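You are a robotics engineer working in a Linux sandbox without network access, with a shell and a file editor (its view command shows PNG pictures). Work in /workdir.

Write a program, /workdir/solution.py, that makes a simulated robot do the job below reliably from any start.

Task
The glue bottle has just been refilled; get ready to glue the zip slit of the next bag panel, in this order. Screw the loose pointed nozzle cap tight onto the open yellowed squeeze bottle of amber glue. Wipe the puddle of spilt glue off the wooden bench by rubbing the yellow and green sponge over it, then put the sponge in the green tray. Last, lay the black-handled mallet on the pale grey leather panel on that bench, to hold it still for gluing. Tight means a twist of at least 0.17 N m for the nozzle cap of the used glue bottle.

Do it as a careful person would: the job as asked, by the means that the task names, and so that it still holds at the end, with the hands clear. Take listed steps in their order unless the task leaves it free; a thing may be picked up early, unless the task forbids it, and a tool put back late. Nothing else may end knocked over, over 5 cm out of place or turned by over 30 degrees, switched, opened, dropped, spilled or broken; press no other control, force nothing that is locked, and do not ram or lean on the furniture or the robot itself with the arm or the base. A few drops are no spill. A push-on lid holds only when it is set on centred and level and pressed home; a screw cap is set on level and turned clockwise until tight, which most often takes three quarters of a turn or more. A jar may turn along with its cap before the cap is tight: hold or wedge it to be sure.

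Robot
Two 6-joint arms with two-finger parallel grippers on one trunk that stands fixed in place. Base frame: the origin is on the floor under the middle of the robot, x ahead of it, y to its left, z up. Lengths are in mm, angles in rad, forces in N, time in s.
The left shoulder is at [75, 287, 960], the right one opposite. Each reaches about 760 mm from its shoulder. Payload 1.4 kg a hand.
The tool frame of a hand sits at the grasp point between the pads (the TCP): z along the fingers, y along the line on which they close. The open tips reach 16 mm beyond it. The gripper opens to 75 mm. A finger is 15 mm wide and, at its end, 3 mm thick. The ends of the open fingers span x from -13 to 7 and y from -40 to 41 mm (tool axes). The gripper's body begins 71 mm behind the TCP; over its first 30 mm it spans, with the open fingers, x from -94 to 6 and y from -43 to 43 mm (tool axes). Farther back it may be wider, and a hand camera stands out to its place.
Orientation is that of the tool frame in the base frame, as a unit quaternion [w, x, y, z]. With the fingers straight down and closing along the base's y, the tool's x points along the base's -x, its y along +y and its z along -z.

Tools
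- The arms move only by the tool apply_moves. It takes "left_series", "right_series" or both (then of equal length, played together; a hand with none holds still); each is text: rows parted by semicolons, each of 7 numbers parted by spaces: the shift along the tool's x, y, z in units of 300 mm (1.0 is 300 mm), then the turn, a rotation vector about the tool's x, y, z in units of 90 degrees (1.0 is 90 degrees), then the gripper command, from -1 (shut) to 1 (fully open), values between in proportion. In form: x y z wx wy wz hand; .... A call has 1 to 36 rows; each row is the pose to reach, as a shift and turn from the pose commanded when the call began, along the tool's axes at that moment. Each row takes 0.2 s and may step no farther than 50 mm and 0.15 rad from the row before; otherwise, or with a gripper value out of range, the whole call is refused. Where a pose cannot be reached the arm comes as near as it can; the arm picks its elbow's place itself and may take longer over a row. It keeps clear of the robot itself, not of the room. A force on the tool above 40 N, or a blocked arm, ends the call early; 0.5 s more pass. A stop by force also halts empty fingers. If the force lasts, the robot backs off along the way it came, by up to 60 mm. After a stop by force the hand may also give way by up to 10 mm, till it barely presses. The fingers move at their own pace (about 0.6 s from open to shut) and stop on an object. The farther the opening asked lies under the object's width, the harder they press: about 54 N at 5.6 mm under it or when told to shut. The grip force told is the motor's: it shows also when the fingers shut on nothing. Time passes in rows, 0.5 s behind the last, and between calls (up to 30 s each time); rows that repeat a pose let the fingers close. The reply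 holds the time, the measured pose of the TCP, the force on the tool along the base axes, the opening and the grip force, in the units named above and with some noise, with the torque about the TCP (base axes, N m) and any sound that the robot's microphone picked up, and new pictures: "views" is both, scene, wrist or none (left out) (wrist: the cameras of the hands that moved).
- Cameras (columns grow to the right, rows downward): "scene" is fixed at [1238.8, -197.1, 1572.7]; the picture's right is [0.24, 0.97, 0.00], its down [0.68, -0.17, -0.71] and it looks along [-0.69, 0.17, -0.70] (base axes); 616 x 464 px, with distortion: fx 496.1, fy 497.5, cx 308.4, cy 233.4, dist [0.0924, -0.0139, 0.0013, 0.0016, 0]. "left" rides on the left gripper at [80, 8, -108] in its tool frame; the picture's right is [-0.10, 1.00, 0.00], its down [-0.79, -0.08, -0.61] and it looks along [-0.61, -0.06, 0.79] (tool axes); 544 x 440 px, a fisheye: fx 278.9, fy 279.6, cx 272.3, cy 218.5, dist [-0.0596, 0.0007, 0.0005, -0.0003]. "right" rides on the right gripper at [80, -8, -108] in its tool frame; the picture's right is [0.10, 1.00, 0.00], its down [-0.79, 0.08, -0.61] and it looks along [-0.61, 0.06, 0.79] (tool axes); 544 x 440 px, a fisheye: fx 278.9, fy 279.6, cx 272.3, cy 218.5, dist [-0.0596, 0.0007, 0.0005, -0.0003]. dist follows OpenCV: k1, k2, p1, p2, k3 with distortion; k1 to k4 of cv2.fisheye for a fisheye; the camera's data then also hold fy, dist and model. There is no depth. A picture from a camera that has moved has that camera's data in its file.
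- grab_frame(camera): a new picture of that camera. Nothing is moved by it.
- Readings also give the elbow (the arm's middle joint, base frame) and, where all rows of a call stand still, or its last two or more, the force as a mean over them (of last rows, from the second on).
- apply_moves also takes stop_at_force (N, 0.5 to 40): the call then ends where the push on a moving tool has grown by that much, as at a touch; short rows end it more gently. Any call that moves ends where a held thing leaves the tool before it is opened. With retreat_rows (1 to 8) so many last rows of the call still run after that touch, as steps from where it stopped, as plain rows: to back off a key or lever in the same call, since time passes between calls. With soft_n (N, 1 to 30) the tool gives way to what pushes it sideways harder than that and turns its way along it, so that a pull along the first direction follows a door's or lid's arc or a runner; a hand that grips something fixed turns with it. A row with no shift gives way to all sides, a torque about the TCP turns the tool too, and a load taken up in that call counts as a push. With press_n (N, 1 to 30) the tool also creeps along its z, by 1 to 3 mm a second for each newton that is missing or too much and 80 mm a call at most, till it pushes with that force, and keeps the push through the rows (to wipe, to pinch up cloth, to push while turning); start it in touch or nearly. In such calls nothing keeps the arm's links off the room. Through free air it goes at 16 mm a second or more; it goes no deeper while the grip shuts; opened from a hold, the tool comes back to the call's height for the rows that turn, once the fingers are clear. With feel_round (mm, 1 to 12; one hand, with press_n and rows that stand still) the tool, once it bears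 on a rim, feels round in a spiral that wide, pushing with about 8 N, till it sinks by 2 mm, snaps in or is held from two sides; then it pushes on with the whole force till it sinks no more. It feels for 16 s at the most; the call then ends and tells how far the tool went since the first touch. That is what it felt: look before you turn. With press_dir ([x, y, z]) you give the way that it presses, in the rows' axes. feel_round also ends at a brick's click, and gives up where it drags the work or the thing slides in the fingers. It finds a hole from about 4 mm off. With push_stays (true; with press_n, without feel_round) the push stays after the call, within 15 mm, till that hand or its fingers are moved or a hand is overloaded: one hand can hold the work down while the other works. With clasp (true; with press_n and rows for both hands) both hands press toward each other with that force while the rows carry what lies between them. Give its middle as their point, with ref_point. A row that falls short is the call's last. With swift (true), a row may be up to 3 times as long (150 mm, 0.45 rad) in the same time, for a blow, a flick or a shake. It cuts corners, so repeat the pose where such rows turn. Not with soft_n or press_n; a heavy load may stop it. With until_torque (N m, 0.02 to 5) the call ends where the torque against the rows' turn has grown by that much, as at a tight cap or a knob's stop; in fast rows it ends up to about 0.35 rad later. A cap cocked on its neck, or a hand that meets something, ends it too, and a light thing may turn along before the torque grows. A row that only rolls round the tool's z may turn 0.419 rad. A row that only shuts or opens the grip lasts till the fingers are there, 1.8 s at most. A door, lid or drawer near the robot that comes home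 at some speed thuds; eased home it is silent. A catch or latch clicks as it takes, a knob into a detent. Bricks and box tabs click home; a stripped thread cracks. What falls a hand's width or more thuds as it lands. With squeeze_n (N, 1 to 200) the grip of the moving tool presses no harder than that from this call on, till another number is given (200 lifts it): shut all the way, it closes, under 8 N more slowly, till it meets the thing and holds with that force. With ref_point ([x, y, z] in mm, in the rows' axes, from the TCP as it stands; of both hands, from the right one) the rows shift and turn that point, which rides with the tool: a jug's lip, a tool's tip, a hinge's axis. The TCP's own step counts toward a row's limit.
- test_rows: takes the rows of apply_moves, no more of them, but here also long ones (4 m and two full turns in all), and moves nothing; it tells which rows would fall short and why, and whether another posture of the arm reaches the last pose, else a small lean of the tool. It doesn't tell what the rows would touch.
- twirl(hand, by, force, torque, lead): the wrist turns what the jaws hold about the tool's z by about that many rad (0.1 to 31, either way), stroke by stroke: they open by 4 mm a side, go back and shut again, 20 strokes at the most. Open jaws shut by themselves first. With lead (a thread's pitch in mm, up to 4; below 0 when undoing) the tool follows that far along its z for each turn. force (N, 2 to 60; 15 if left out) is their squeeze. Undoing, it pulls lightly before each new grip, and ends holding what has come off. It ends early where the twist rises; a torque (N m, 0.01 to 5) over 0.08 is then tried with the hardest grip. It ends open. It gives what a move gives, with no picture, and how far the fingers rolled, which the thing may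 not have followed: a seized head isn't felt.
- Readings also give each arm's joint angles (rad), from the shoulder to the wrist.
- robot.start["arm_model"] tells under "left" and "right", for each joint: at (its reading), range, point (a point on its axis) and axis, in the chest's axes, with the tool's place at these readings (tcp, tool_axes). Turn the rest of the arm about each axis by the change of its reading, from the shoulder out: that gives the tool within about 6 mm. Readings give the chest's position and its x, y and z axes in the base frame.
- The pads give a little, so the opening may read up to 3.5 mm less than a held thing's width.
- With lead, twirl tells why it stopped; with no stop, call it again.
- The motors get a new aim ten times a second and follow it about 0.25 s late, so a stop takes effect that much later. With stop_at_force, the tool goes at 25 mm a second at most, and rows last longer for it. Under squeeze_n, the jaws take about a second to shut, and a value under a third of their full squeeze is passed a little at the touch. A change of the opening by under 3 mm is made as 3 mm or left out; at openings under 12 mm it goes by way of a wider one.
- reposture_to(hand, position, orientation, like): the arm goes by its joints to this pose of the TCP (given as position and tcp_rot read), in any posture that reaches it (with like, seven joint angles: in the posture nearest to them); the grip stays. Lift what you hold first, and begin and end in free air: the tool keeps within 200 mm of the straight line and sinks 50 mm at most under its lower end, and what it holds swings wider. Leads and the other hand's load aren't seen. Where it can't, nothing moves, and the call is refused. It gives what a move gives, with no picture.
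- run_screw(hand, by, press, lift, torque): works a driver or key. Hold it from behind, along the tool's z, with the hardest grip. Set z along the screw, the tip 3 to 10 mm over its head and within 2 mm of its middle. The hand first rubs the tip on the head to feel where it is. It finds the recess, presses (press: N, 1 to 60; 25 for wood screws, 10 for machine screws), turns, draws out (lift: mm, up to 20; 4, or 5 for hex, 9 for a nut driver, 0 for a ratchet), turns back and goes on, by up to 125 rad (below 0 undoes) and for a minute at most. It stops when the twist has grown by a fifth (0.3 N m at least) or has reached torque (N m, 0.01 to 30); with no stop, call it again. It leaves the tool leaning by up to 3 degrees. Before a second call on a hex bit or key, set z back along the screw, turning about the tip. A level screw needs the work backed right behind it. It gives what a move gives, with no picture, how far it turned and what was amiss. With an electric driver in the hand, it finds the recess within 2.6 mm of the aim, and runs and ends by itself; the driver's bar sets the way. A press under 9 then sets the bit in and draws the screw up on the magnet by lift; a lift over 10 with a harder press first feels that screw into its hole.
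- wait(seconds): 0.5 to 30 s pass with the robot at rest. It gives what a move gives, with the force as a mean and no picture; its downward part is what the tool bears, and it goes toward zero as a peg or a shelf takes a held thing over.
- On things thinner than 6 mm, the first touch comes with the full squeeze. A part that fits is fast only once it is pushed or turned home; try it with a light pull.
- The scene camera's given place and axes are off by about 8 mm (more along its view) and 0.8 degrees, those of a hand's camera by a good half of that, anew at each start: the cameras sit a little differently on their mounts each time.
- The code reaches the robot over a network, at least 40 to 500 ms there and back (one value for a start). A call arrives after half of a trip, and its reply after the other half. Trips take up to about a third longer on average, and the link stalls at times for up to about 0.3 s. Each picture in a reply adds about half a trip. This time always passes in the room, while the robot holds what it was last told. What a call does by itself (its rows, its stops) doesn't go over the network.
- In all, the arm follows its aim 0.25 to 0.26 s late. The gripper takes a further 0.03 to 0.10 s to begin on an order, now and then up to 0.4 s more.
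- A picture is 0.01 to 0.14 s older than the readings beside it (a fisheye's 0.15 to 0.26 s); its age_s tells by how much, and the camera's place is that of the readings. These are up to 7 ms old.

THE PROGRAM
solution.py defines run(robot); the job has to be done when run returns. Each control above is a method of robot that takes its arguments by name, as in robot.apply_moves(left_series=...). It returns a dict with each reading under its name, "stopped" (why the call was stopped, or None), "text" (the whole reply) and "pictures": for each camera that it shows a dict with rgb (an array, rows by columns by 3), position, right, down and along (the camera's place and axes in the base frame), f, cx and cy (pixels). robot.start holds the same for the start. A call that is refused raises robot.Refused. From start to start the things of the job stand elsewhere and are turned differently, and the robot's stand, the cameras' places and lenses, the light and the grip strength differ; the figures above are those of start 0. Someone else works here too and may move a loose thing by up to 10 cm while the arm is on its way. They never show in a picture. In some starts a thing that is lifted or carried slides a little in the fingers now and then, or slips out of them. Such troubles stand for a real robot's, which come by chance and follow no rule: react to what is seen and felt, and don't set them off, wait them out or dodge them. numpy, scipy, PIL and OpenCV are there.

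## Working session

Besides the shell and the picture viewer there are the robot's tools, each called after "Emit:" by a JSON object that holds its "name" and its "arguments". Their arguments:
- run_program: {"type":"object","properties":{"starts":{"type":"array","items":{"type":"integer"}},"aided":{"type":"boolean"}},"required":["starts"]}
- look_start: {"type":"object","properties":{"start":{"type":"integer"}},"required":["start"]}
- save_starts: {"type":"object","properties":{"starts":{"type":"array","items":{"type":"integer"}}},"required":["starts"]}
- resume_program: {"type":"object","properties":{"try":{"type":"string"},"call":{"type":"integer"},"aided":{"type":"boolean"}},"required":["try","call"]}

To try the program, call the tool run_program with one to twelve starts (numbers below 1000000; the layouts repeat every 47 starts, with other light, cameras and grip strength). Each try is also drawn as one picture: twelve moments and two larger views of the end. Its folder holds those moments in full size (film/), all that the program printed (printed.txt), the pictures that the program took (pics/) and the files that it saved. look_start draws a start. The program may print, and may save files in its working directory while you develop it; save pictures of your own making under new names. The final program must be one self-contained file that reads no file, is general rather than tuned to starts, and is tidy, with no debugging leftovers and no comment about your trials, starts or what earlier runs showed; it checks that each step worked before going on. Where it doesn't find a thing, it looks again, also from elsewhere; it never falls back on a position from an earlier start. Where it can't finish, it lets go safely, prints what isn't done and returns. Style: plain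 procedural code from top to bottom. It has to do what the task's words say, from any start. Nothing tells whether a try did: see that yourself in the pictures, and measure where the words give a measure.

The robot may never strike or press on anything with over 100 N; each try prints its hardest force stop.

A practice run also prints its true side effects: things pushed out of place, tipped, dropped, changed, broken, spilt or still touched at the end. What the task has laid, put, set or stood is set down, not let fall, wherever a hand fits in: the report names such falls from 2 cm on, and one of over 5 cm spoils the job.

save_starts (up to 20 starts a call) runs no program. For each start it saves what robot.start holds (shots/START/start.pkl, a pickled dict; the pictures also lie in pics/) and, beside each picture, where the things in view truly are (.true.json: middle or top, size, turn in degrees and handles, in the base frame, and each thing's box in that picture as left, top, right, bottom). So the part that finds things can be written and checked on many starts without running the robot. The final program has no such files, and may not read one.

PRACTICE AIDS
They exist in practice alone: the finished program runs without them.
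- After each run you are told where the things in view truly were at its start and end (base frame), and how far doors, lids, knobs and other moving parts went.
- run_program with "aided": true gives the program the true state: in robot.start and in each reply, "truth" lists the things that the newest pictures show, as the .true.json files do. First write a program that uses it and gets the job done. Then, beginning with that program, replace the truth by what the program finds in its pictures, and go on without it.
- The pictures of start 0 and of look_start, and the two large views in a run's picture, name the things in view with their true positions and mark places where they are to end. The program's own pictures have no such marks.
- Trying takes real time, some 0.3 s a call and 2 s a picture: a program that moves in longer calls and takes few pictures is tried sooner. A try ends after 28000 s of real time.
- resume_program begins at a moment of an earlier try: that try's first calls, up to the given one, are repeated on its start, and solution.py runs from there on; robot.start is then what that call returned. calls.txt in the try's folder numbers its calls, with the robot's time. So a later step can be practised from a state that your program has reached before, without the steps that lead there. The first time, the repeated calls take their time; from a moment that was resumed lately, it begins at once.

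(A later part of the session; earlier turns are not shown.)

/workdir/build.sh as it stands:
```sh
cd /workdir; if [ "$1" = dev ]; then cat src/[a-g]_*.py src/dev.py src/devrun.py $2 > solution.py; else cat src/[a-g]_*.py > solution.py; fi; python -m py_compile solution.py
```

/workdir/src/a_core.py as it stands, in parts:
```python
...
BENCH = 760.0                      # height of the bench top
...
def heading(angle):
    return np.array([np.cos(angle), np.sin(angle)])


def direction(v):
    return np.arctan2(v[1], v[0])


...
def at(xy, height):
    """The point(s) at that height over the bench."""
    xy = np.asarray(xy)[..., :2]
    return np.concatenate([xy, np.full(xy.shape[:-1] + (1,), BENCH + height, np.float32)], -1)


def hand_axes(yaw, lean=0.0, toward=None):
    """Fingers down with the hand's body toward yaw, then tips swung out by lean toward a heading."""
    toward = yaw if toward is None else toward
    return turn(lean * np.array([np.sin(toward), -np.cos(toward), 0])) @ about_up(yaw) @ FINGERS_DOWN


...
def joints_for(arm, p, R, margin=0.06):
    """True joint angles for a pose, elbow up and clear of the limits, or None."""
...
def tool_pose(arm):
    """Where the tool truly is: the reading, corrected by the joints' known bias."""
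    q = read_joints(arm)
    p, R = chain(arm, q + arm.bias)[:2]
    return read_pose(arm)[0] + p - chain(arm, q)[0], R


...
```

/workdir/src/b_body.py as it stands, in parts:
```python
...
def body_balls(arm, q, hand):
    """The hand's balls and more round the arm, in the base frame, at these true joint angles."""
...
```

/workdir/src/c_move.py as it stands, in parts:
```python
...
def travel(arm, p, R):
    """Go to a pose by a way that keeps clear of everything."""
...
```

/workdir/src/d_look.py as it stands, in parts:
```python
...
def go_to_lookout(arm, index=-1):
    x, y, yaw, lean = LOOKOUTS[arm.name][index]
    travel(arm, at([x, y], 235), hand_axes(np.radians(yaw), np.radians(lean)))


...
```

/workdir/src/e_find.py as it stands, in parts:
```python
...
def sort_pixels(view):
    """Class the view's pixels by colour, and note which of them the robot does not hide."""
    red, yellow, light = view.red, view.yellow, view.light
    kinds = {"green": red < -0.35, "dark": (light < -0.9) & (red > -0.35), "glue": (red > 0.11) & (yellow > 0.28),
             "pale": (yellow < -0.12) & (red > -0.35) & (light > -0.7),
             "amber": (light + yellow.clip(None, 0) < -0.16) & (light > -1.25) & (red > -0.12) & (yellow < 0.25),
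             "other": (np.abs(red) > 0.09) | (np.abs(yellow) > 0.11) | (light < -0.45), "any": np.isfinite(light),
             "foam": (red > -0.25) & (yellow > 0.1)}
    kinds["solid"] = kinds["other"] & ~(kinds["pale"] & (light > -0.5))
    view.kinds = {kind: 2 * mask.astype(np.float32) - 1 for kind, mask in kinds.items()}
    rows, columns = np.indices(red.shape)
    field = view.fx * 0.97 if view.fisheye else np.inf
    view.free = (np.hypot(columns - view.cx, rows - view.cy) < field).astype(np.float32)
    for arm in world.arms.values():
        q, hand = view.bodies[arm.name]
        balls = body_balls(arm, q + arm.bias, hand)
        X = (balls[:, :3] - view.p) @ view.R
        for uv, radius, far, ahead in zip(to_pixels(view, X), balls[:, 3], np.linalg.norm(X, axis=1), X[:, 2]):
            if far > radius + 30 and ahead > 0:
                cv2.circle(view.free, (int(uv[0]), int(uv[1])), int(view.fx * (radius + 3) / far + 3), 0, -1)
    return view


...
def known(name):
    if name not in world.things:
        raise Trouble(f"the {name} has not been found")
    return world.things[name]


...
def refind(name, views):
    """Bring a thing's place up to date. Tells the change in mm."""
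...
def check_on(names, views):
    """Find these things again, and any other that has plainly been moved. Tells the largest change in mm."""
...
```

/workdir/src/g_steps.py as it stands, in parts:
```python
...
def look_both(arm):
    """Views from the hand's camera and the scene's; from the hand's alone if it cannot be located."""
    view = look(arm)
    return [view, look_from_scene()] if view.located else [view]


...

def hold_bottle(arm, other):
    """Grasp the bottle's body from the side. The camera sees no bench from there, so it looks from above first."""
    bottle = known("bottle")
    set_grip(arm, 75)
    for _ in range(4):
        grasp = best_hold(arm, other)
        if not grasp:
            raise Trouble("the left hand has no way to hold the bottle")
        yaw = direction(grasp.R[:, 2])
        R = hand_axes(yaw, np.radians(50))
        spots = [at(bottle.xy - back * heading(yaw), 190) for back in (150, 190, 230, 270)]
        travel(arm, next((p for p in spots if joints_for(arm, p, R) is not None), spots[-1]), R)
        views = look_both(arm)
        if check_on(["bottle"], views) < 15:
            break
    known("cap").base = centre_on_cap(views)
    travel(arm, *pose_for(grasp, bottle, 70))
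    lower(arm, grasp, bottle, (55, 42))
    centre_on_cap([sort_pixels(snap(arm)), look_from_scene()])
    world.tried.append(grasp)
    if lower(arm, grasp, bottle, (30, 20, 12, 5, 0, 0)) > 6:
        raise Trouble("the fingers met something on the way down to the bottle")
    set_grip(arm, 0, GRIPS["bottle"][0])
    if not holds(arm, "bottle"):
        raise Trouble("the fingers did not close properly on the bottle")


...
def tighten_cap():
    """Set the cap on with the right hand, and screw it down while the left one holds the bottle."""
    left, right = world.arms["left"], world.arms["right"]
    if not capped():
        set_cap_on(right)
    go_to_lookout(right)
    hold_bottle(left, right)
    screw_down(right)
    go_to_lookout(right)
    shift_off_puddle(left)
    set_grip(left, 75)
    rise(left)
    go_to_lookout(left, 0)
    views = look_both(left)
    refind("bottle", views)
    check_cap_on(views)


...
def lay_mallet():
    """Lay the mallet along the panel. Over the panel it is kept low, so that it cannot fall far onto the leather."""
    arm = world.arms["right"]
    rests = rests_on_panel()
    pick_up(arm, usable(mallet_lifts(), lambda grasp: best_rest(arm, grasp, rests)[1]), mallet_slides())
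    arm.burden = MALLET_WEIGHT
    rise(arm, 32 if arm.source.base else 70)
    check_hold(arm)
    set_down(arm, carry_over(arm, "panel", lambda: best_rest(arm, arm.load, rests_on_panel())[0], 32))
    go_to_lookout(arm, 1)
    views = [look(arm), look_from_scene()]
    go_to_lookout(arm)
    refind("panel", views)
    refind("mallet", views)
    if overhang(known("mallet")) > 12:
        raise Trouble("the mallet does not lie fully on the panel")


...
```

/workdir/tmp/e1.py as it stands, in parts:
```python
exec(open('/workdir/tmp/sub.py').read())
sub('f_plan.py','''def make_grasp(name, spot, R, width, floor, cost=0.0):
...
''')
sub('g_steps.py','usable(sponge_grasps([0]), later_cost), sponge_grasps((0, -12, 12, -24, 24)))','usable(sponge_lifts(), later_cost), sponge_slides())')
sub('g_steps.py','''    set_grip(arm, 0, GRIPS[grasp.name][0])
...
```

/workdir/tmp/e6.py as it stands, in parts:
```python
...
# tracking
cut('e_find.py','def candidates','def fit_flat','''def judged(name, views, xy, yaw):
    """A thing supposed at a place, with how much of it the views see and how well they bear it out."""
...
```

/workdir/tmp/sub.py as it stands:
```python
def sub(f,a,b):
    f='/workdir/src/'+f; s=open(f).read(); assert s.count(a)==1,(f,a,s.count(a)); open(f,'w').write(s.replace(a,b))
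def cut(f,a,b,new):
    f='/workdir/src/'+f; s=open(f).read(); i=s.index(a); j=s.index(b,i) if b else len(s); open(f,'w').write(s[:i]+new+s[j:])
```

```bash
cd /workdir && cat > tmp/e200.py <<'EOF'
exec(open('/workdir/tmp/sub.py').read())
sub('g_steps.py','''def hold_bottle(arm, other):
''','''def look_at_bottle(arm, yaw):
    """Views of the bottle, with the hand aslant before it so that no finger hides the cap."""
    R = hand_axes(yaw, np.radians(50))
    spots = [at(known("bottle").xy - back * heading(yaw), 190) for back in (150, 190, 230, 270)]
    travel(arm, next((p for p in spots if joints_for(arm, p, R) is not None), spots[-1]), R)
    return look_both(arm)


def hold_bottle(arm, other):
''')
sub('g_steps.py','''        yaw = direction(grasp.R[:, 2])
        R = hand_axes(yaw, np.radians(50))
        spots = [at(bottle.xy - back * heading(yaw), 190) for back in (150, 190, 230, 270)]
        travel(arm, next((p for p in spots if joints_for(arm, p, R) is not None), spots[-1]), R)
        views = look_both(arm)
        if check_on''','''        views = look_at_bottle(arm, direction(grasp.R[:, 2]))
        if check_on''')
sub('g_steps.py','''    go_to_lookout(left, 0)
    views = look_both(left)
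    refind("bottle", views)
''','''    views = look_at_bottle(left, direction(tool_pose(left)[1][:, 2]))
    refind("bottle", views)
''')
sub('g_steps.py','''    refind("panel", views)
    refind("mallet", views)
''','''    check_on(["mallet"], views)
''')
sub('e_find.py','''        balls = body_balls(arm, q + arm.bias, hand)
        X = ''','''        balls = body_balls(arm, q + arm.bias, hand)
        balls = balls[balls[:, 2] - balls[:, 3] < max(view.p[2], BENCH + 175)]     # higher ones are behind the things
        X = ''')
EOF
python tmp/e200.py && cat > src/hook7.py <<'EOF'
_lfs=look_from_scene
def look_from_scene():
    v=_lfs(); v.free[:]=0; return v
EOF
sh build.sh dev src/hook7.py; cat runs/057_start1002/printed.txt runs/057_start1004/printed.txt; ls runs/057_start1002
```

```text
the right arm stopped: stopped in row 8 (right hand): the held thing left the tool; the commanded pose is now the measured one; trying again
Done: cap tight, spill wiped, sponge in the tray, mallet on the panel.
the right arm stopped: stopped in row 9 (right hand): the held thing left the tool; the commanded pose is now the measured one; trying again
Done: cap tight, spill wiped, sponge in the tray, mallet on the panel.
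calls.txt
film
film.png
pics
printed.txt
solution.py
```

Emit:
{"name": "run_program", "arguments": {"starts": [1001,801,802,803,804,805]}}

```text
start 1001: the program ran to its end; ended at 829 s after 444 calls; force stops 5, the hardest at 40 N; side effects: mallet is still touched; picture: runs/058_start1001/film.png
truly, at the start (base frame, mm): used glue bottle middle [456.0, -46.0, 819.0], turned 175.0 degrees; sponge middle [418.0, 196.0, 776.0]; tray for finished tags top [575.0, 428.0, 763.0], turned 50.0 degrees; two-faced mallet middle [618.0, -212.0, 772.0], turned -129.0 degrees; top panel of the left pile middle [650.0, 64.0, 763.0], its own corners [[611.0, 179.0, 764.0], [549.0, -3.0, 762.0], [674.0, -46.0, 763.0], [736.0, 136.0, 762.0]], 100% lying open; nozzle cap of the used glue bottle middle [440.0, -260.0, 793.0], turned -90.0 degrees
truly, at the end (base frame, mm): used glue bottle middle [444.0, -69.0, 819.0], turned 168.0 degrees; sponge middle [574.0, 425.0, 780.0]; tray for finished tags top [575.0, 428.0, 763.0], turned 50.0 degrees; two-faced mallet middle [598.0, -222.0, 781.0], turned -126.0 degrees; top panel of the left pile middle [650.0, 64.0, 761.0], its own corners [[611.0, 179.0, 762.0], [549.0, -3.0, 761.0], [674.0, -46.0, 761.0], [736.0, 136.0, 761.0]], 100% lying open; tray for finished tags middle [575.0, 428.0, 772.0], turned 50.0 degrees; nozzle cap of the used glue bottle middle [444.0, -69.0, 898.0], turned -151.0 degrees; crepe rubber block middle [690.0, -670.0, 769.0], turned -70.0 degrees; pencil middle [730.0, 460.0, 764.0], turned -80.0 degrees
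truly, parts that move: drying fan speed dial turns from 0 (shut) to 120 (open) degrees: 0 at the start, 0 to 0 on the way, 0 at the end
the right arm stopped: stopped in row 2 (right hand): the force on the tool passed its limit at 40 N (the readings are from after the stop); the commanded pose is now the measured one; trying again
the right arm stopped: stopped in row 3 (right hand): the force on the tool passed its limit at 40 N (the readings are from after the stop); the commanded pose is now the measured one; trying again
the right arm stopped: stopped in row 3 (right hand): the force on the tool passed its limit at 40 N (the readings are from after the stop); the commanded pose is now the measured one; trying again
the mallet met something on the way down; trying again
the mallet has not been found; giving up
Stopped because the mallet has not been found. Not done: laying the mallet on the panel.

start 801: the program ran to its end; ended at 581 s after 324 calls; force stops 0; side effects: none; picture: runs/058_start801/film.png
truly, at the start (base frame, mm): used glue bottle middle [542.0, -230.0, 819.0], turned 33.0 degrees; sponge middle [535.0, 203.0, 776.0]; tray for finished tags top [561.0, 402.0, 763.0], turned -161.0 degrees; two-faced mallet middle [798.0, -305.0, 772.0], turned 117.0 degrees; top panel of the left pile middle [700.0, 14.0, 763.0], its own corners [[661.0, 128.0, 764.0], [599.0, -53.0, 762.0], [724.0, -96.0, 763.0], [786.0, 86.0, 762.0]], 100% lying open; nozzle cap of the used glue bottle middle [490.0, -310.0, 793.0], turned -90.0 degrees; glue brush middle [535.0, -726.0, 765.0], turned -87.0 degrees; tray for finished tags middle [561.0, 402.0, 772.0], turned -161.0 degrees
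truly, at the end (base frame, mm): used glue bottle middle [542.0, -231.0, 819.0], turned 27.0 degrees; sponge middle [559.0, 400.0, 780.0]; tray for finished tags top [561.0, 402.0, 763.0], turned -161.0 degrees; two-faced mallet middle [693.0, 56.0, 773.0], turned 161.0 degrees; top panel of the left pile middle [701.0, 14.0, 761.0], its own corners [[661.0, 128.0, 761.0], [600.0, -54.0, 761.0], [726.0, -95.0, 761.0], [786.0, 87.0, 761.0]], 100% lying open; nozzle cap of the used glue bottle middle [542.0, -231.0, 898.0], turned 174.0 degrees; tray for finished tags middle [561.0, 402.0, 772.0], turned -161.0 degrees; glue brush middle [535.0, -726.0, 765.0], turned -87.0 degrees; lid of the glue pot middle [560.0, -800.0, 818.0], turned -90.0 degrees; glue pot middle [560.0, -800.0, 791.0], turned -90.0 degrees
truly, parts that move: drying fan speed dial turns from 0 (shut) to 120 (open) degrees: 0 at the start, 0 to 0 on the way, 0 at the end
Done: cap tight, spill wiped, sponge in the tray, mallet on the panel.

start 802: the program ran to its end; ended at 822 s after 471 calls; force stops 0; side effects: none; picture: runs/058_start802/film.png
truly, at the start (base frame, mm): used glue bottle middle [403.0, -237.0, 819.0], turned 91.0 degrees; sponge middle [451.0, 107.0, 776.0]; tray for finished tags top [515.0, 328.0, 763.0], turned 165.0 degrees; two-faced mallet middle [691.0, -289.0, 772.0], turned 128.0 degrees; top panel of the left pile middle [650.0, -36.0, 763.0], its own corners [[611.0, 78.0, 764.0], [549.0, -103.0, 762.0], [674.0, -146.0, 763.0], [736.0, 36.0, 762.0]], 100% lying open; nozzle cap of the used glue bottle middle [440.0, -360.0, 793.0], turned -90.0 degrees; tray for finished tags middle [515.0, 328.0, 772.0], turned 165.0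 degrees
truly, at the end (base frame, mm): used glue bottle middle [403.0, -239.0, 819.0], turned 93.0 degrees; sponge middle [515.0, 326.0, 780.0]; tray for finished tags top [515.0, 328.0, 763.0], turned 165.0 degrees; two-faced mallet middle [682.0, -290.0, 772.0], turned 128.0 degrees; top panel of the left pile middle [650.0, -36.0, 763.0], its own corners [[611.0, 78.0, 764.0], [549.0, -103.0, 762.0], [674.0, -146.0, 763.0], [736.0, 36.0, 762.0]], 100% lying open; nozzle cap of the used glue bottle middle [403.0, -239.0, 898.0], turned -147.0 degrees; tray for finished tags middle [515.0, 328.0, 772.0], turned 165.0 degrees; pencil middle [730.0, 360.0, 764.0], turned -80.0 degrees; glue brush middle [485.0, -776.0, 765.0], turned -87.0 degrees
truly, parts that move: drying fan speed dial turns from 0 (shut) to 120 (open) degrees: 0 at the start, 0 to 0 on the way, 0 at the end
the panel is not where it was; trying again
the panel is not where it was; trying again
the panel is not where it was; trying again
the panel is not where it was; trying again
the panel is not where it was; giving up
Stopped because the panel is not where it was. Not done: laying the mallet on the panel.

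start 803: the program ran to its end; ended at 580 s after 301 calls; force stops 0; side effects: none; picture: runs/058_start803/film.png
truly, at the start (base frame, mm): used glue bottle middle [439.0, -208.0, 819.0], turned -43.0 degrees; sponge middle [604.0, 145.0, 776.0]; tray for finished tags top [524.0, 386.0, 763.0], turned 41.0 degrees; two-faced mallet middle [685.0, -332.0, 772.0], turned 138.0 degrees; top panel of the left pile middle [700.0, -36.0, 763.0], its own corners [[661.0, 78.0, 764.0], [599.0, -103.0, 762.0], [724.0, -146.0, 763.0], [786.0, 36.0, 762.0]], 100% lying open; nozzle cap of the used glue bottle middle [490.0, -360.0, 793.0], turned -90.0 degrees; tray for finished tags middle [524.0, 386.0, 772.0], turned 41.0 degrees
truly, at the end (base frame, mm): used glue bottle middle [438.0, -209.0, 819.0], turned -44.0 degrees; sponge middle [524.0, 384.0, 780.0]; tray for finished tags top [524.0, 386.0, 763.0], turned 41.0 degrees; two-faced mallet middle [694.0, -1.0, 773.0], turned 160.0 degrees; top panel of the left pile middle [701.0, -36.0, 761.0], its own corners [[661.0, 78.0, 761.0], [601.0, -104.0, 761.0], [727.0, -145.0, 761.0], [787.0, 37.0, 761.0]], 100% lying open; tray for finished tags middle [524.0, 386.0, 772.0], turned 41.0 degrees; nozzle cap of the used glue bottle middle [438.0, -209.0, 898.0], turned -149.0 degrees; glue brush middle [535.0, -776.0, 765.0], turned -87.0 degrees; pencil middle [780.0, 360.0, 764.0], turned -80.0 degrees
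Done: cap tight, spill wiped, sponge in the tray, mallet on the panel.

start 804: the program ran to its end; ended at 593 s after 292 calls; force stops 0; side effects: none; picture: runs/058_start804/film.png
truly, at the start (base frame, mm): used glue bottle middle [454.0, -116.0, 819.0], turned -24.0 degrees; sponge middle [416.0, 145.0, 776.0]; tray for finished tags top [595.0, 323.0, 763.0], turned 7.0 degrees; two-faced mallet middle [675.0, -235.0, 772.0], turned 173.0 degrees; top panel of the left pile middle [650.0, 14.0, 763.0], its own corners [[611.0, 128.0, 764.0], [549.0, -53.0, 762.0], [674.0, -96.0, 763.0], [736.0, 86.0, 762.0]], 100% lying open; nozzle cap of the used glue bottle middle [440.0, -310.0, 793.0], turned -90.0 degrees; tray for finished tags middle [595.0, 323.0, 772.0], turned 7.0 degrees
truly, at the end (base frame, mm): used glue bottle middle [452.0, -120.0, 819.0], turned -26.0 degrees; sponge middle [596.0, 321.0, 780.0]; tray for finished tags top [595.0, 323.0, 763.0], turned 7.0 degrees; two-faced mallet middle [645.0, 51.0, 773.0], turned 160.0 degrees; top panel of the left pile middle [651.0, 14.0, 761.0], its own corners [[611.0, 128.0, 761.0], [550.0, -54.0, 761.0], [676.0, -96.0, 761.0], [736.0, 86.0, 761.0]], 100% lying open; tray for finished tags middle [595.0, 323.0, 772.0], turned 7.0 degrees; nozzle cap of the used glue bottle middle [452.0, -120.0, 898.0], turned -146.0 degrees; glue brush middle [485.0, -726.0, 765.0], turned -87.0 degrees; lid of the glue pot middle [510.0, -800.0, 818.0], turned -90.0 degrees; pencil middle [730.0, 410.0, 764.0], turned -80.0 degrees; glue pot middle [510.0, -800.0, 791.0], turned -90.0 degrees; nozzle cap of the new glue bottle middle [650.0, -800.0, 898.0], turned -70.0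 degrees
truly, parts that move: drying fan speed dial turns from 0 (shut) to 120 (open) degrees: 0 at the start, 0 to 0 on the way, 0 at the end
Done: cap tight, spill wiped, sponge in the tray, mallet on the panel.

start 805: the program ran to its end; ended at 719 s after 358 calls; force stops 0; side effects: none; picture: runs/058_start805/film.png
truly, at the start (base frame, mm): used glue bottle middle [482.0, -109.0, 819.0], turned 61.0 degrees; sponge middle [468.0, 143.0, 776.0]; tray for finished tags top [552.0, 323.0, 763.0], turned 99.0 degrees; two-faced mallet middle [624.0, -309.0, 772.0], turned -26.0 degrees; top panel of the left pile middle [700.0, 14.0, 763.0], its own corners [[661.0, 128.0, 764.0], [599.0, -53.0, 762.0], [724.0, -96.0, 763.0], [786.0, 86.0, 762.0]], 100% lying open; nozzle cap of the used glue bottle middle [490.0, -310.0, 793.0], turned -90.0 degrees; tray for finished tags middle [552.0, 323.0, 772.0], turned 99.0 degrees
truly, at the end (base frame, mm): used glue bottle middle [480.0, -109.0, 819.0], turned 59.0 degrees; sponge middle [544.0, 320.0, 780.0]; tray for finished tags top [552.0, 323.0, 763.0], turned 99.0 degrees; two-faced mallet middle [693.0, 43.0, 773.0], turned 160.0 degrees; top panel of the left pile middle [704.0, 15.0, 761.0], its own corners [[662.0, 129.0, 761.0], [605.0, -54.0, 761.0], [732.0, -94.0, 761.0], [788.0, 89.0, 761.0]], 100% lying open; tray for finished tags middle [552.0, 323.0, 772.0], turned 99.0 degrees; nozzle cap of the used glue bottle middle [480.0, -109.0, 898.0], turned -159.0 degrees; glue brush middle [535.0, -726.0, 765.0], turned -87.0 degrees; lid of the glue pot middle [560.0, -800.0, 818.0], turned -90.0 degrees; glue pot middle [560.0, -800.0, 791.0], turned -90.0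 degrees
Done: cap tight, spill wiped, sponge in the tray, mallet on the panel.
```

```bash
cd /workdir && cat tmp/o.sh; grep -n "store_sponge\|sponge_in_tray" runs/058_start1001/out.txt | head; awk '/sponge_in_tray/{f=1} f' runs/058_start1001/out.txt | cut -c1-330 | head -120
```

```text
cut -c1-${4:-200} /workdir/runs/$1/out.txt | grep -v "bias\|route" | sed 's/ G([^)]*)//; s/ s0\.[0-9]* f[01]\.[0-9]* v0\.[0-9]*//; s/yNone tNone//; s/\[view(\([a-z]*\),True), view(scene,True)\]//' | awk '/read_twist/{printf "%s ",$4; next}{print}' | sed -n "${2:-1},${3:-1000}p"
158:[274] sponge_in_tray  -> True  
[274] sponge_in_tray  -> True  
[274] usable  -> [G(mallet p[-46.   2.  24.] z[ 0.57 -0.2  -0.79] c11.2), G(mallet p[-43.   0.  20.] z[ 0.66  0.   -0.75] c8.8), G(mallet p[-47.   2.  24.] z[ 0.66 -0.18 -0.73] c9.0), G(mallet p[-111.   38.   24.] z[ 0.17 -0.72 -0.67] c10.4)]  
[275] route right [ 640. -356.   89.] lift 0.00
[277]    bias right [-3.8  4.1 -0.7  2.4  3.3  0.3] 259
[278] check_on [mallet] [view(right,True), view(scene,True)] -> 8.36 mal=0.35/0.64 bot=0.31/0.77 tra!-0.08 pan=0.65 | mal:0.35/0.66 now P([ 596.2 -235.7] 142 b0 s0.57 f0.72 v0.94) true  1.7s
[280] lower right G(mallet p[-109.   32.   19.] z[ 0.   -0.72 -0.69] c4.5) P([ 596.2 -235.7] 142 b0 s0.57 f0.72 v0.94) [55, 42] -> 33.14 tcp[ 649.9 -340.4   52.3] op53.8 F[0.1, -1.5, -0.2]  
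[281]    bias right [-6.9  1.8 -1.9  0.2  0.5  0.2] 154
[282] check_on [mallet] [view(right,True), view(scene,True)] -> 2.26 mal=0.27/0.63 bot=0.28/0.70 tra!-0.04 pan!0.46 | mal:- now P([ 594.9 -236.2] 143 b0 s0.57 f0.72 v0.94) true  1.6s
[285] anchor right -> None adrift False 
the right arm stopped: stopped in row 2 (right hand): the force on the tool passed its limit at 40 N (the readings are from after the stop); the commanded pose is now the measured one; trying again
[288] anchor right -> None adrift False 
[290] route left [380. 380. 235.] lift 0.00
[294] anchor right -> None adrift False 
[296] route right [ 400. -440.  235.] lift 0.00
[297] route left [400.  80. 235.] lift 0.00
[299]    bias left [-0.1  1.4  0.1  0.8 -0.8  0.8] 559
[299] route left [500. 220. 235.] lift 0.00
[301]    bias left [-1.4 -2.5  0.8 -1.2  0.3 -1.3] 575
[301] route left [380. 380. 235.] lift 0.00
[303]    bias left [ 1.8  1.5 -0.3  0.  -0.   0.6] 364
[303] route right [ 400. -100.  235.] lift 0.00
[305]    bias right [12.5  7.7 11.9  0.9 -1.8  0.6] 463
[305] route right [ 520. -220.  235.] lift 0.00
[307]    bias right [-0.5  2.1 -1.4  0.7  0.3  0.9] 542
[307] route right [ 400. -440.  235.] lift 0.00
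[309]    bias right [ 1.2  0.2  0.1  0.1  0.1 -0.5] 540
[310] cap_on_bottle  -> True None 
[310] take_stock  -> None bottleP([432.8 -83. ] 0 b0 s0.43 f0.70 v0.95) true 
 trayP([580.3 406.3] 47 b0 s0.75 f1.00 v0.97) true 
 panelP([636.1  44.2] 69 b0 s0.88 f1.00 v0.97) true 
 malletP([ 601.8 -234.1] 139 b0 s0.59 f0.73 v0.94) true 
 capP([432.8 -83. ] 0 b106) true 
[] 4.6s
[310] usable  -> [G(mallet p[-46.   2.  24.] z[ 0.57 -0.2  -0.79] c11.1), G(mallet p[-43.   0.  20.] z[ 0.66  0.   -0.75] c8.8), G(mallet p[-47.   2.  24.] z[ 0.66 -0.18 -0.73] c9.0), G(mallet p[-111.   38.   24.] z[ 0.17 -0.72 -0.67] c10.5)]  
[311] route right [ 640. -357.   89.] lift 0.00
[313]    bias right [-4.4 -3.  -0.6 -0.3  1.3 -1. ] 256
[314] check_on [mallet] [view(right,True), view(scene,True)] -> 8.49 mal=0.35/0.64 bot=0.28/0.78 tra!-0.08 pan=0.65 | mal:0.35/0.63 now P([ 596.2 -235.6] 142 b0 s0.59 f0.73 v0.94) true  1.6s
[316] lower right G(mallet p[-109.   32.   19.] z[ 0.   -0.72 -0.69] c4.5) P([ 596.2 -235.6] 142 b0 s0.59 f0.73 v0.94) [55, 42] -> 39.48 tcp[ 653.  -339.1   58.6] op53.8 F[-3.1, 0.5, -1.1]  
[317]    bias right [-6.4  1.1 -1.5 -0.4  0.7 -0.1] 152
[318] check_on [mallet] [view(right,True), view(scene,True)] -> 1.24 mal=0.26/0.64 bot=0.26/0.72 tra!-0.05 pan!0.49 | mal:- now P([ 595.5 -235.9] 143 b0 s0.59 f0.73 v0.94) true  1.5s
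[321] anchor right -> None adrift False 
the right arm stopped: stopped in row 3 (right hand): the force on the tool passed its limit at 40 N (the readings are from after the stop); the commanded pose is now the measured one; trying again
[323] route right [ 400. -440.  235.] lift 0.00
[326] route left [380. 380. 235.] lift 0.00
[327] route left [400.  80. 235.] lift 0.00
[329]    bias left [-0.   1.5 -0.2  1.2 -1.   0.5] 566
[329] route left [500. 220. 235.] lift 0.00
[331]    bias left [-1.5 -2.4  1.  -1.2  0.6 -1.5] 555
[331] route left [380. 380. 235.] lift 0.00
[333]    bias left [ 1.8  1.5 -0.5 -0.2 -0.3  0.3] 363
[333] route right [ 400. -100.  235.] lift 0.00
[335]    bias right [11.3  6.8  9.7  1.6 -2.5  0.5] 496
[335] route right [ 520. -220.  235.] lift 0.00
[337]    bias right [-0.1  2.8 -1.5  0.9  0.8  1.1] 553
[337] route right [ 400. -440.  235.] lift 0.00
[339]    bias right [ 1.5 -0.1  0.1 -0.1 -0.1 -0.7] 517
[340] cap_on_bottle  -> True None 
[340] take_stock  -> None bottleP([432.9 -82.8] 0 b0 s0.43 f0.70 v0.95) true 
 trayP([580.4 406.4] 47 b0 s0.75 f1.00 v0.97) true 
 panelP([636.2  44.2] 69 b0 s0.88 f1.00 v0.97) true 
 malletP([ 601.5 -232.7] 139 b0 s0.60 f0.73 v0.94) true 
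 capP([432.9 -82.8] 0 b106) true 
[] 5.1s
[340] usable  -> [G(mallet p[-46.   2.  24.] z[ 0.57 -0.2  -0.79] c11.2), G(mallet p[-43.   0.  20.] z[ 0.66  0.   -0.75] c8.8), G(mallet p[-47.   2.  24.] z[ 0.66 -0.18 -0.73] c9.0), G(mallet p[-111.   38.   24.] z[ 0.17 -0.72 -0.67] c10.5)]  
[341] route right [ 640. -355.   89.] lift 0.00
[343]    bias right [-5.5 -2.7 -0.1 -0.9  2.3 -1.3] 277
[344] check_on [mallet] [view(right,True), view(scene,True)] -> 7.75 mal=0.34/0.63 bot=0.29/0.78 tra!-0.08 pan=0.64 | mal:0.42/0.73 now P([ 597.1 -235.1] 142 b0 s0.60 f0.73 v0.94) true  1.7s
[346] lower right G(mallet p[-109.   32.   19.] z[ 0.   -0.72 -0.69] c4.5) P([ 597.1 -235.1] 142 b0 s0.60 f0.73 v0.94) [55, 42] -> 43.71 tcp[ 655.5 -339.5   62.9] op53.8 F[-11.4, 2.0, -0.5]  
[347]    bias right [-7.6  1.7 -3.5  0.5  1.   0.2] 173
[348] check_on [mallet] [view(right,True), view(scene,True)] -> 2.26 mal=0.26/0.63 bot=0.25/0.72 tra!-0.05 pan!0.51 | mal:- now P([ 595.1 -234.1] 142 b0 s0.60 f0.73 v0.94) true  1.6s
[351] anchor right -> None adrift False 
the right arm stopped: stopped in row 3 (right hand): the force on the tool passed its limit at 40 N (the readings are from after the stop); the commanded pose is now the measured one; trying again
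[353] route right [ 400. -440.  235.] lift 0.00
[356] route left [380. 380. 235.] lift 0.00
[357] route left [400.  80. 235.] lift 0.00
[359]    bias left [-0.   1.5 -0.6  1.2 -1.2  0.4] 536
[359] route left [500. 220. 235.] lift 0.00
[361]    bias left [-1.4 -2.5  1.3 -1.2  0.6 -0.9] 559
[361] route left [380. 380. 235.] lift 0.00
[363]    bias left [ 1.7  1.6 -0.4 -0.1 -0.1  0.1] 344
[363] route right [ 400. -100.  235.] lift 0.00
[365] route right [ 520. -220.  235.] lift 0.00
[367] route right [ 400. -440.  235.] lift 0.00
[370] cap_on_bottle  -> True None 
[370] take_stock  -> None bottleP([433.1 -83.5] 0 b0 s0.41 f0.72 v0.93) true 
 trayP([580.3 406.6] 47 b0 s0.78 f1.00 v0.96) true 
 panelP([636.   43.9] 69 b0 s0.88 f1.00 v0.95) true 
 malletP([ 601.7 -231.9] 138 b0 s0.57 f0.81 v0.76) true 
 capP([433.1 -83.5] 0 b106) true 
[] 4.0s
[370] usable  -> [G(mallet p[-46.   2.  24.] z[ 0.57 -0.2  -0.79] c11.1), G(mallet p[-43.   0.  20.] z[ 0.66  0.   -0.75] c8.7), G(mallet p[-47.   2.  24.] z[ 0.66 -0.18 -0.73] c9.0), G(mallet p[-111.   38.   24.] z[ 0.17 -0.72 -0.67] c10.5)]  
[371] route right [ 636. -356.   89.] lift 0.00
[373]    bias right [ 8.7 -1.7  3.6 -0.4 -2.1 -0.2] 244
[374] check_on [mallet] [view(right,True), view(scene,True)] -> 10.48 mal=0.37/0.65 bot=0.27/0.73 tra!-0.08 pan=0.66 | mal:0.42/0.58 now P([ 595.1 -233. ] 141 b0 s0.57 f0.81 v0.76) true  1.5s
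[376] lower right G(mallet p[-109.   32.   19.] z[ 0.   -0.72 -0.69] c4.5) P([ 595.1 -233. ] 141 b0 s0.57 f0.81 v0.76) [55, 42] -> 43.33 tcp[ 650.5 -337.6   62.5] op53.8 F[-14.5, 3.6, 0.1]  
[377]    bias right [-2.3  0.4 -0.6 -0.3 -0.4  0.9] 169
[378] check_on [mallet] [view(right,True), view(scene,True)] -> 1.82 mal=0.26/0.64 bot=0.24/0.71 tra!-0.04 pan!0.53 | mal:- now P([ 594.3 -233.6] 142 b0 s0.57 f0.81 v0.76) true  1.6s
[384] lower right G(mallet p[-109.   32.   19.] z[ 0.   -0.72 -0.69] c4.5) P([ 594.3 -233.6] 142 b0 s0.57 f0.81 v0.76) [30, 20, 10, 0] -> 0.50 tcp[ 657.1 -325.3   19.7] op53.8 F[-4.2, 1.1, -1.1]  
[386] shut_on right G(mallet p[-109.   32.   19.] z[ 0.   -0.72 -0.69] c4.5) -> None tcp[ 662.5 -327.5   16.4] op30.8 F[6.3, -2.3, 2.9]  
[387] check_hold right -> None tcp[ 643.8 -360.2   90.8] op30.4 F[11.3, -3.3, -2.0] 
[387] route right [560. -11.  52.] lift 0.30
[389] check_hold right -> None tcp[556.1 -13.9  56.6] op30.4 F[-4.0, -3.7, -2.8] 
[390]    bias right [ 7.1  5.  -0.4  1.3 -0.7  1.1] 87
[391] check_on [panel] [view(right,True), view(scene,True)] -> 4.36 pan=0.68 bot=0.14/0.68 tra!0.00 | pan:0.73/1.00 now P([633.8  47.3] 69 b0 s0.88 f1.00 v0.95) true  
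[393] lower right G(mallet p[-109.   32.   17.] z[ 0.   -0.72 -0.69] c4.5) P([635.3  78.9] 69 b3) [35, 20, 10, 4, 1] -> 31.17 tcp[567.   -7.   50.7] op30.4 F[-4.6, -3.6, -1.1]  
the mallet met something on the way down; trying again
[394] route right [ 638. -354.   87.] lift 0.30
[399] lower right G(mallet p[-109.   32.   17.] z[ 0.   -0.72 -0.69] c4.5) P([ 594.3 -233.6] 142 b0 s0.57 f0.81 v0.76) [50, 35, 20, 1] -> 32.22 tcp[ 662.4 -327.2   48.8] op30.4 F[7.5, -2.9, -0.8]  
[401] route left [380. 380. 235.] lift 0.00
[403] route right [ 638. -354.   87.] lift 0.00
[407] lower right G(mallet p[-109.   32.   17.] z[ 0.   -0.72 -0.69] c4.5) P([ 594.3 -233.6] 142 b0 s0.57 f0.81 v0.76) [50, 35, 20, 1] -> 30.82 tcp[ 660.4 -325.3   47.4] op30.4 F[-11.5, 1.7, -0.4]  
[408] route right [ 638. -354.   87.] lift 0.00
[412] lower right G(mallet p[-109.   32.   17.] z[ 0.   -0.72 -0.69] c4.5) P([ 594.3 -233.6] 142 b0 s0.57 f0.81 v0.76) [50, 35, 20, 1] -> 30.61 tcp[ 661.8 -327.    47.2] op30.4 F[-11.8, 1.0, -0.5]  
[412] route left [400.  80. 235.] lift 0.00
[414]    bias left [ 0.2  1.4 -0.1  1.  -0.7  0.9] 549
[414] route left [500. 220. 235.] lift 0.00
[416]    bias left [-1.6 -2.4  0.5 -1.1  0.5 -1.3] 557
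[416] route left [380. 380. 235.] lift 0.00
[418]    bias left [ 1.7  1.3 -0.2 -0.2  0.2  0.2] 366
[418] route right [ 400. -100.  235.] lift 0.07
```

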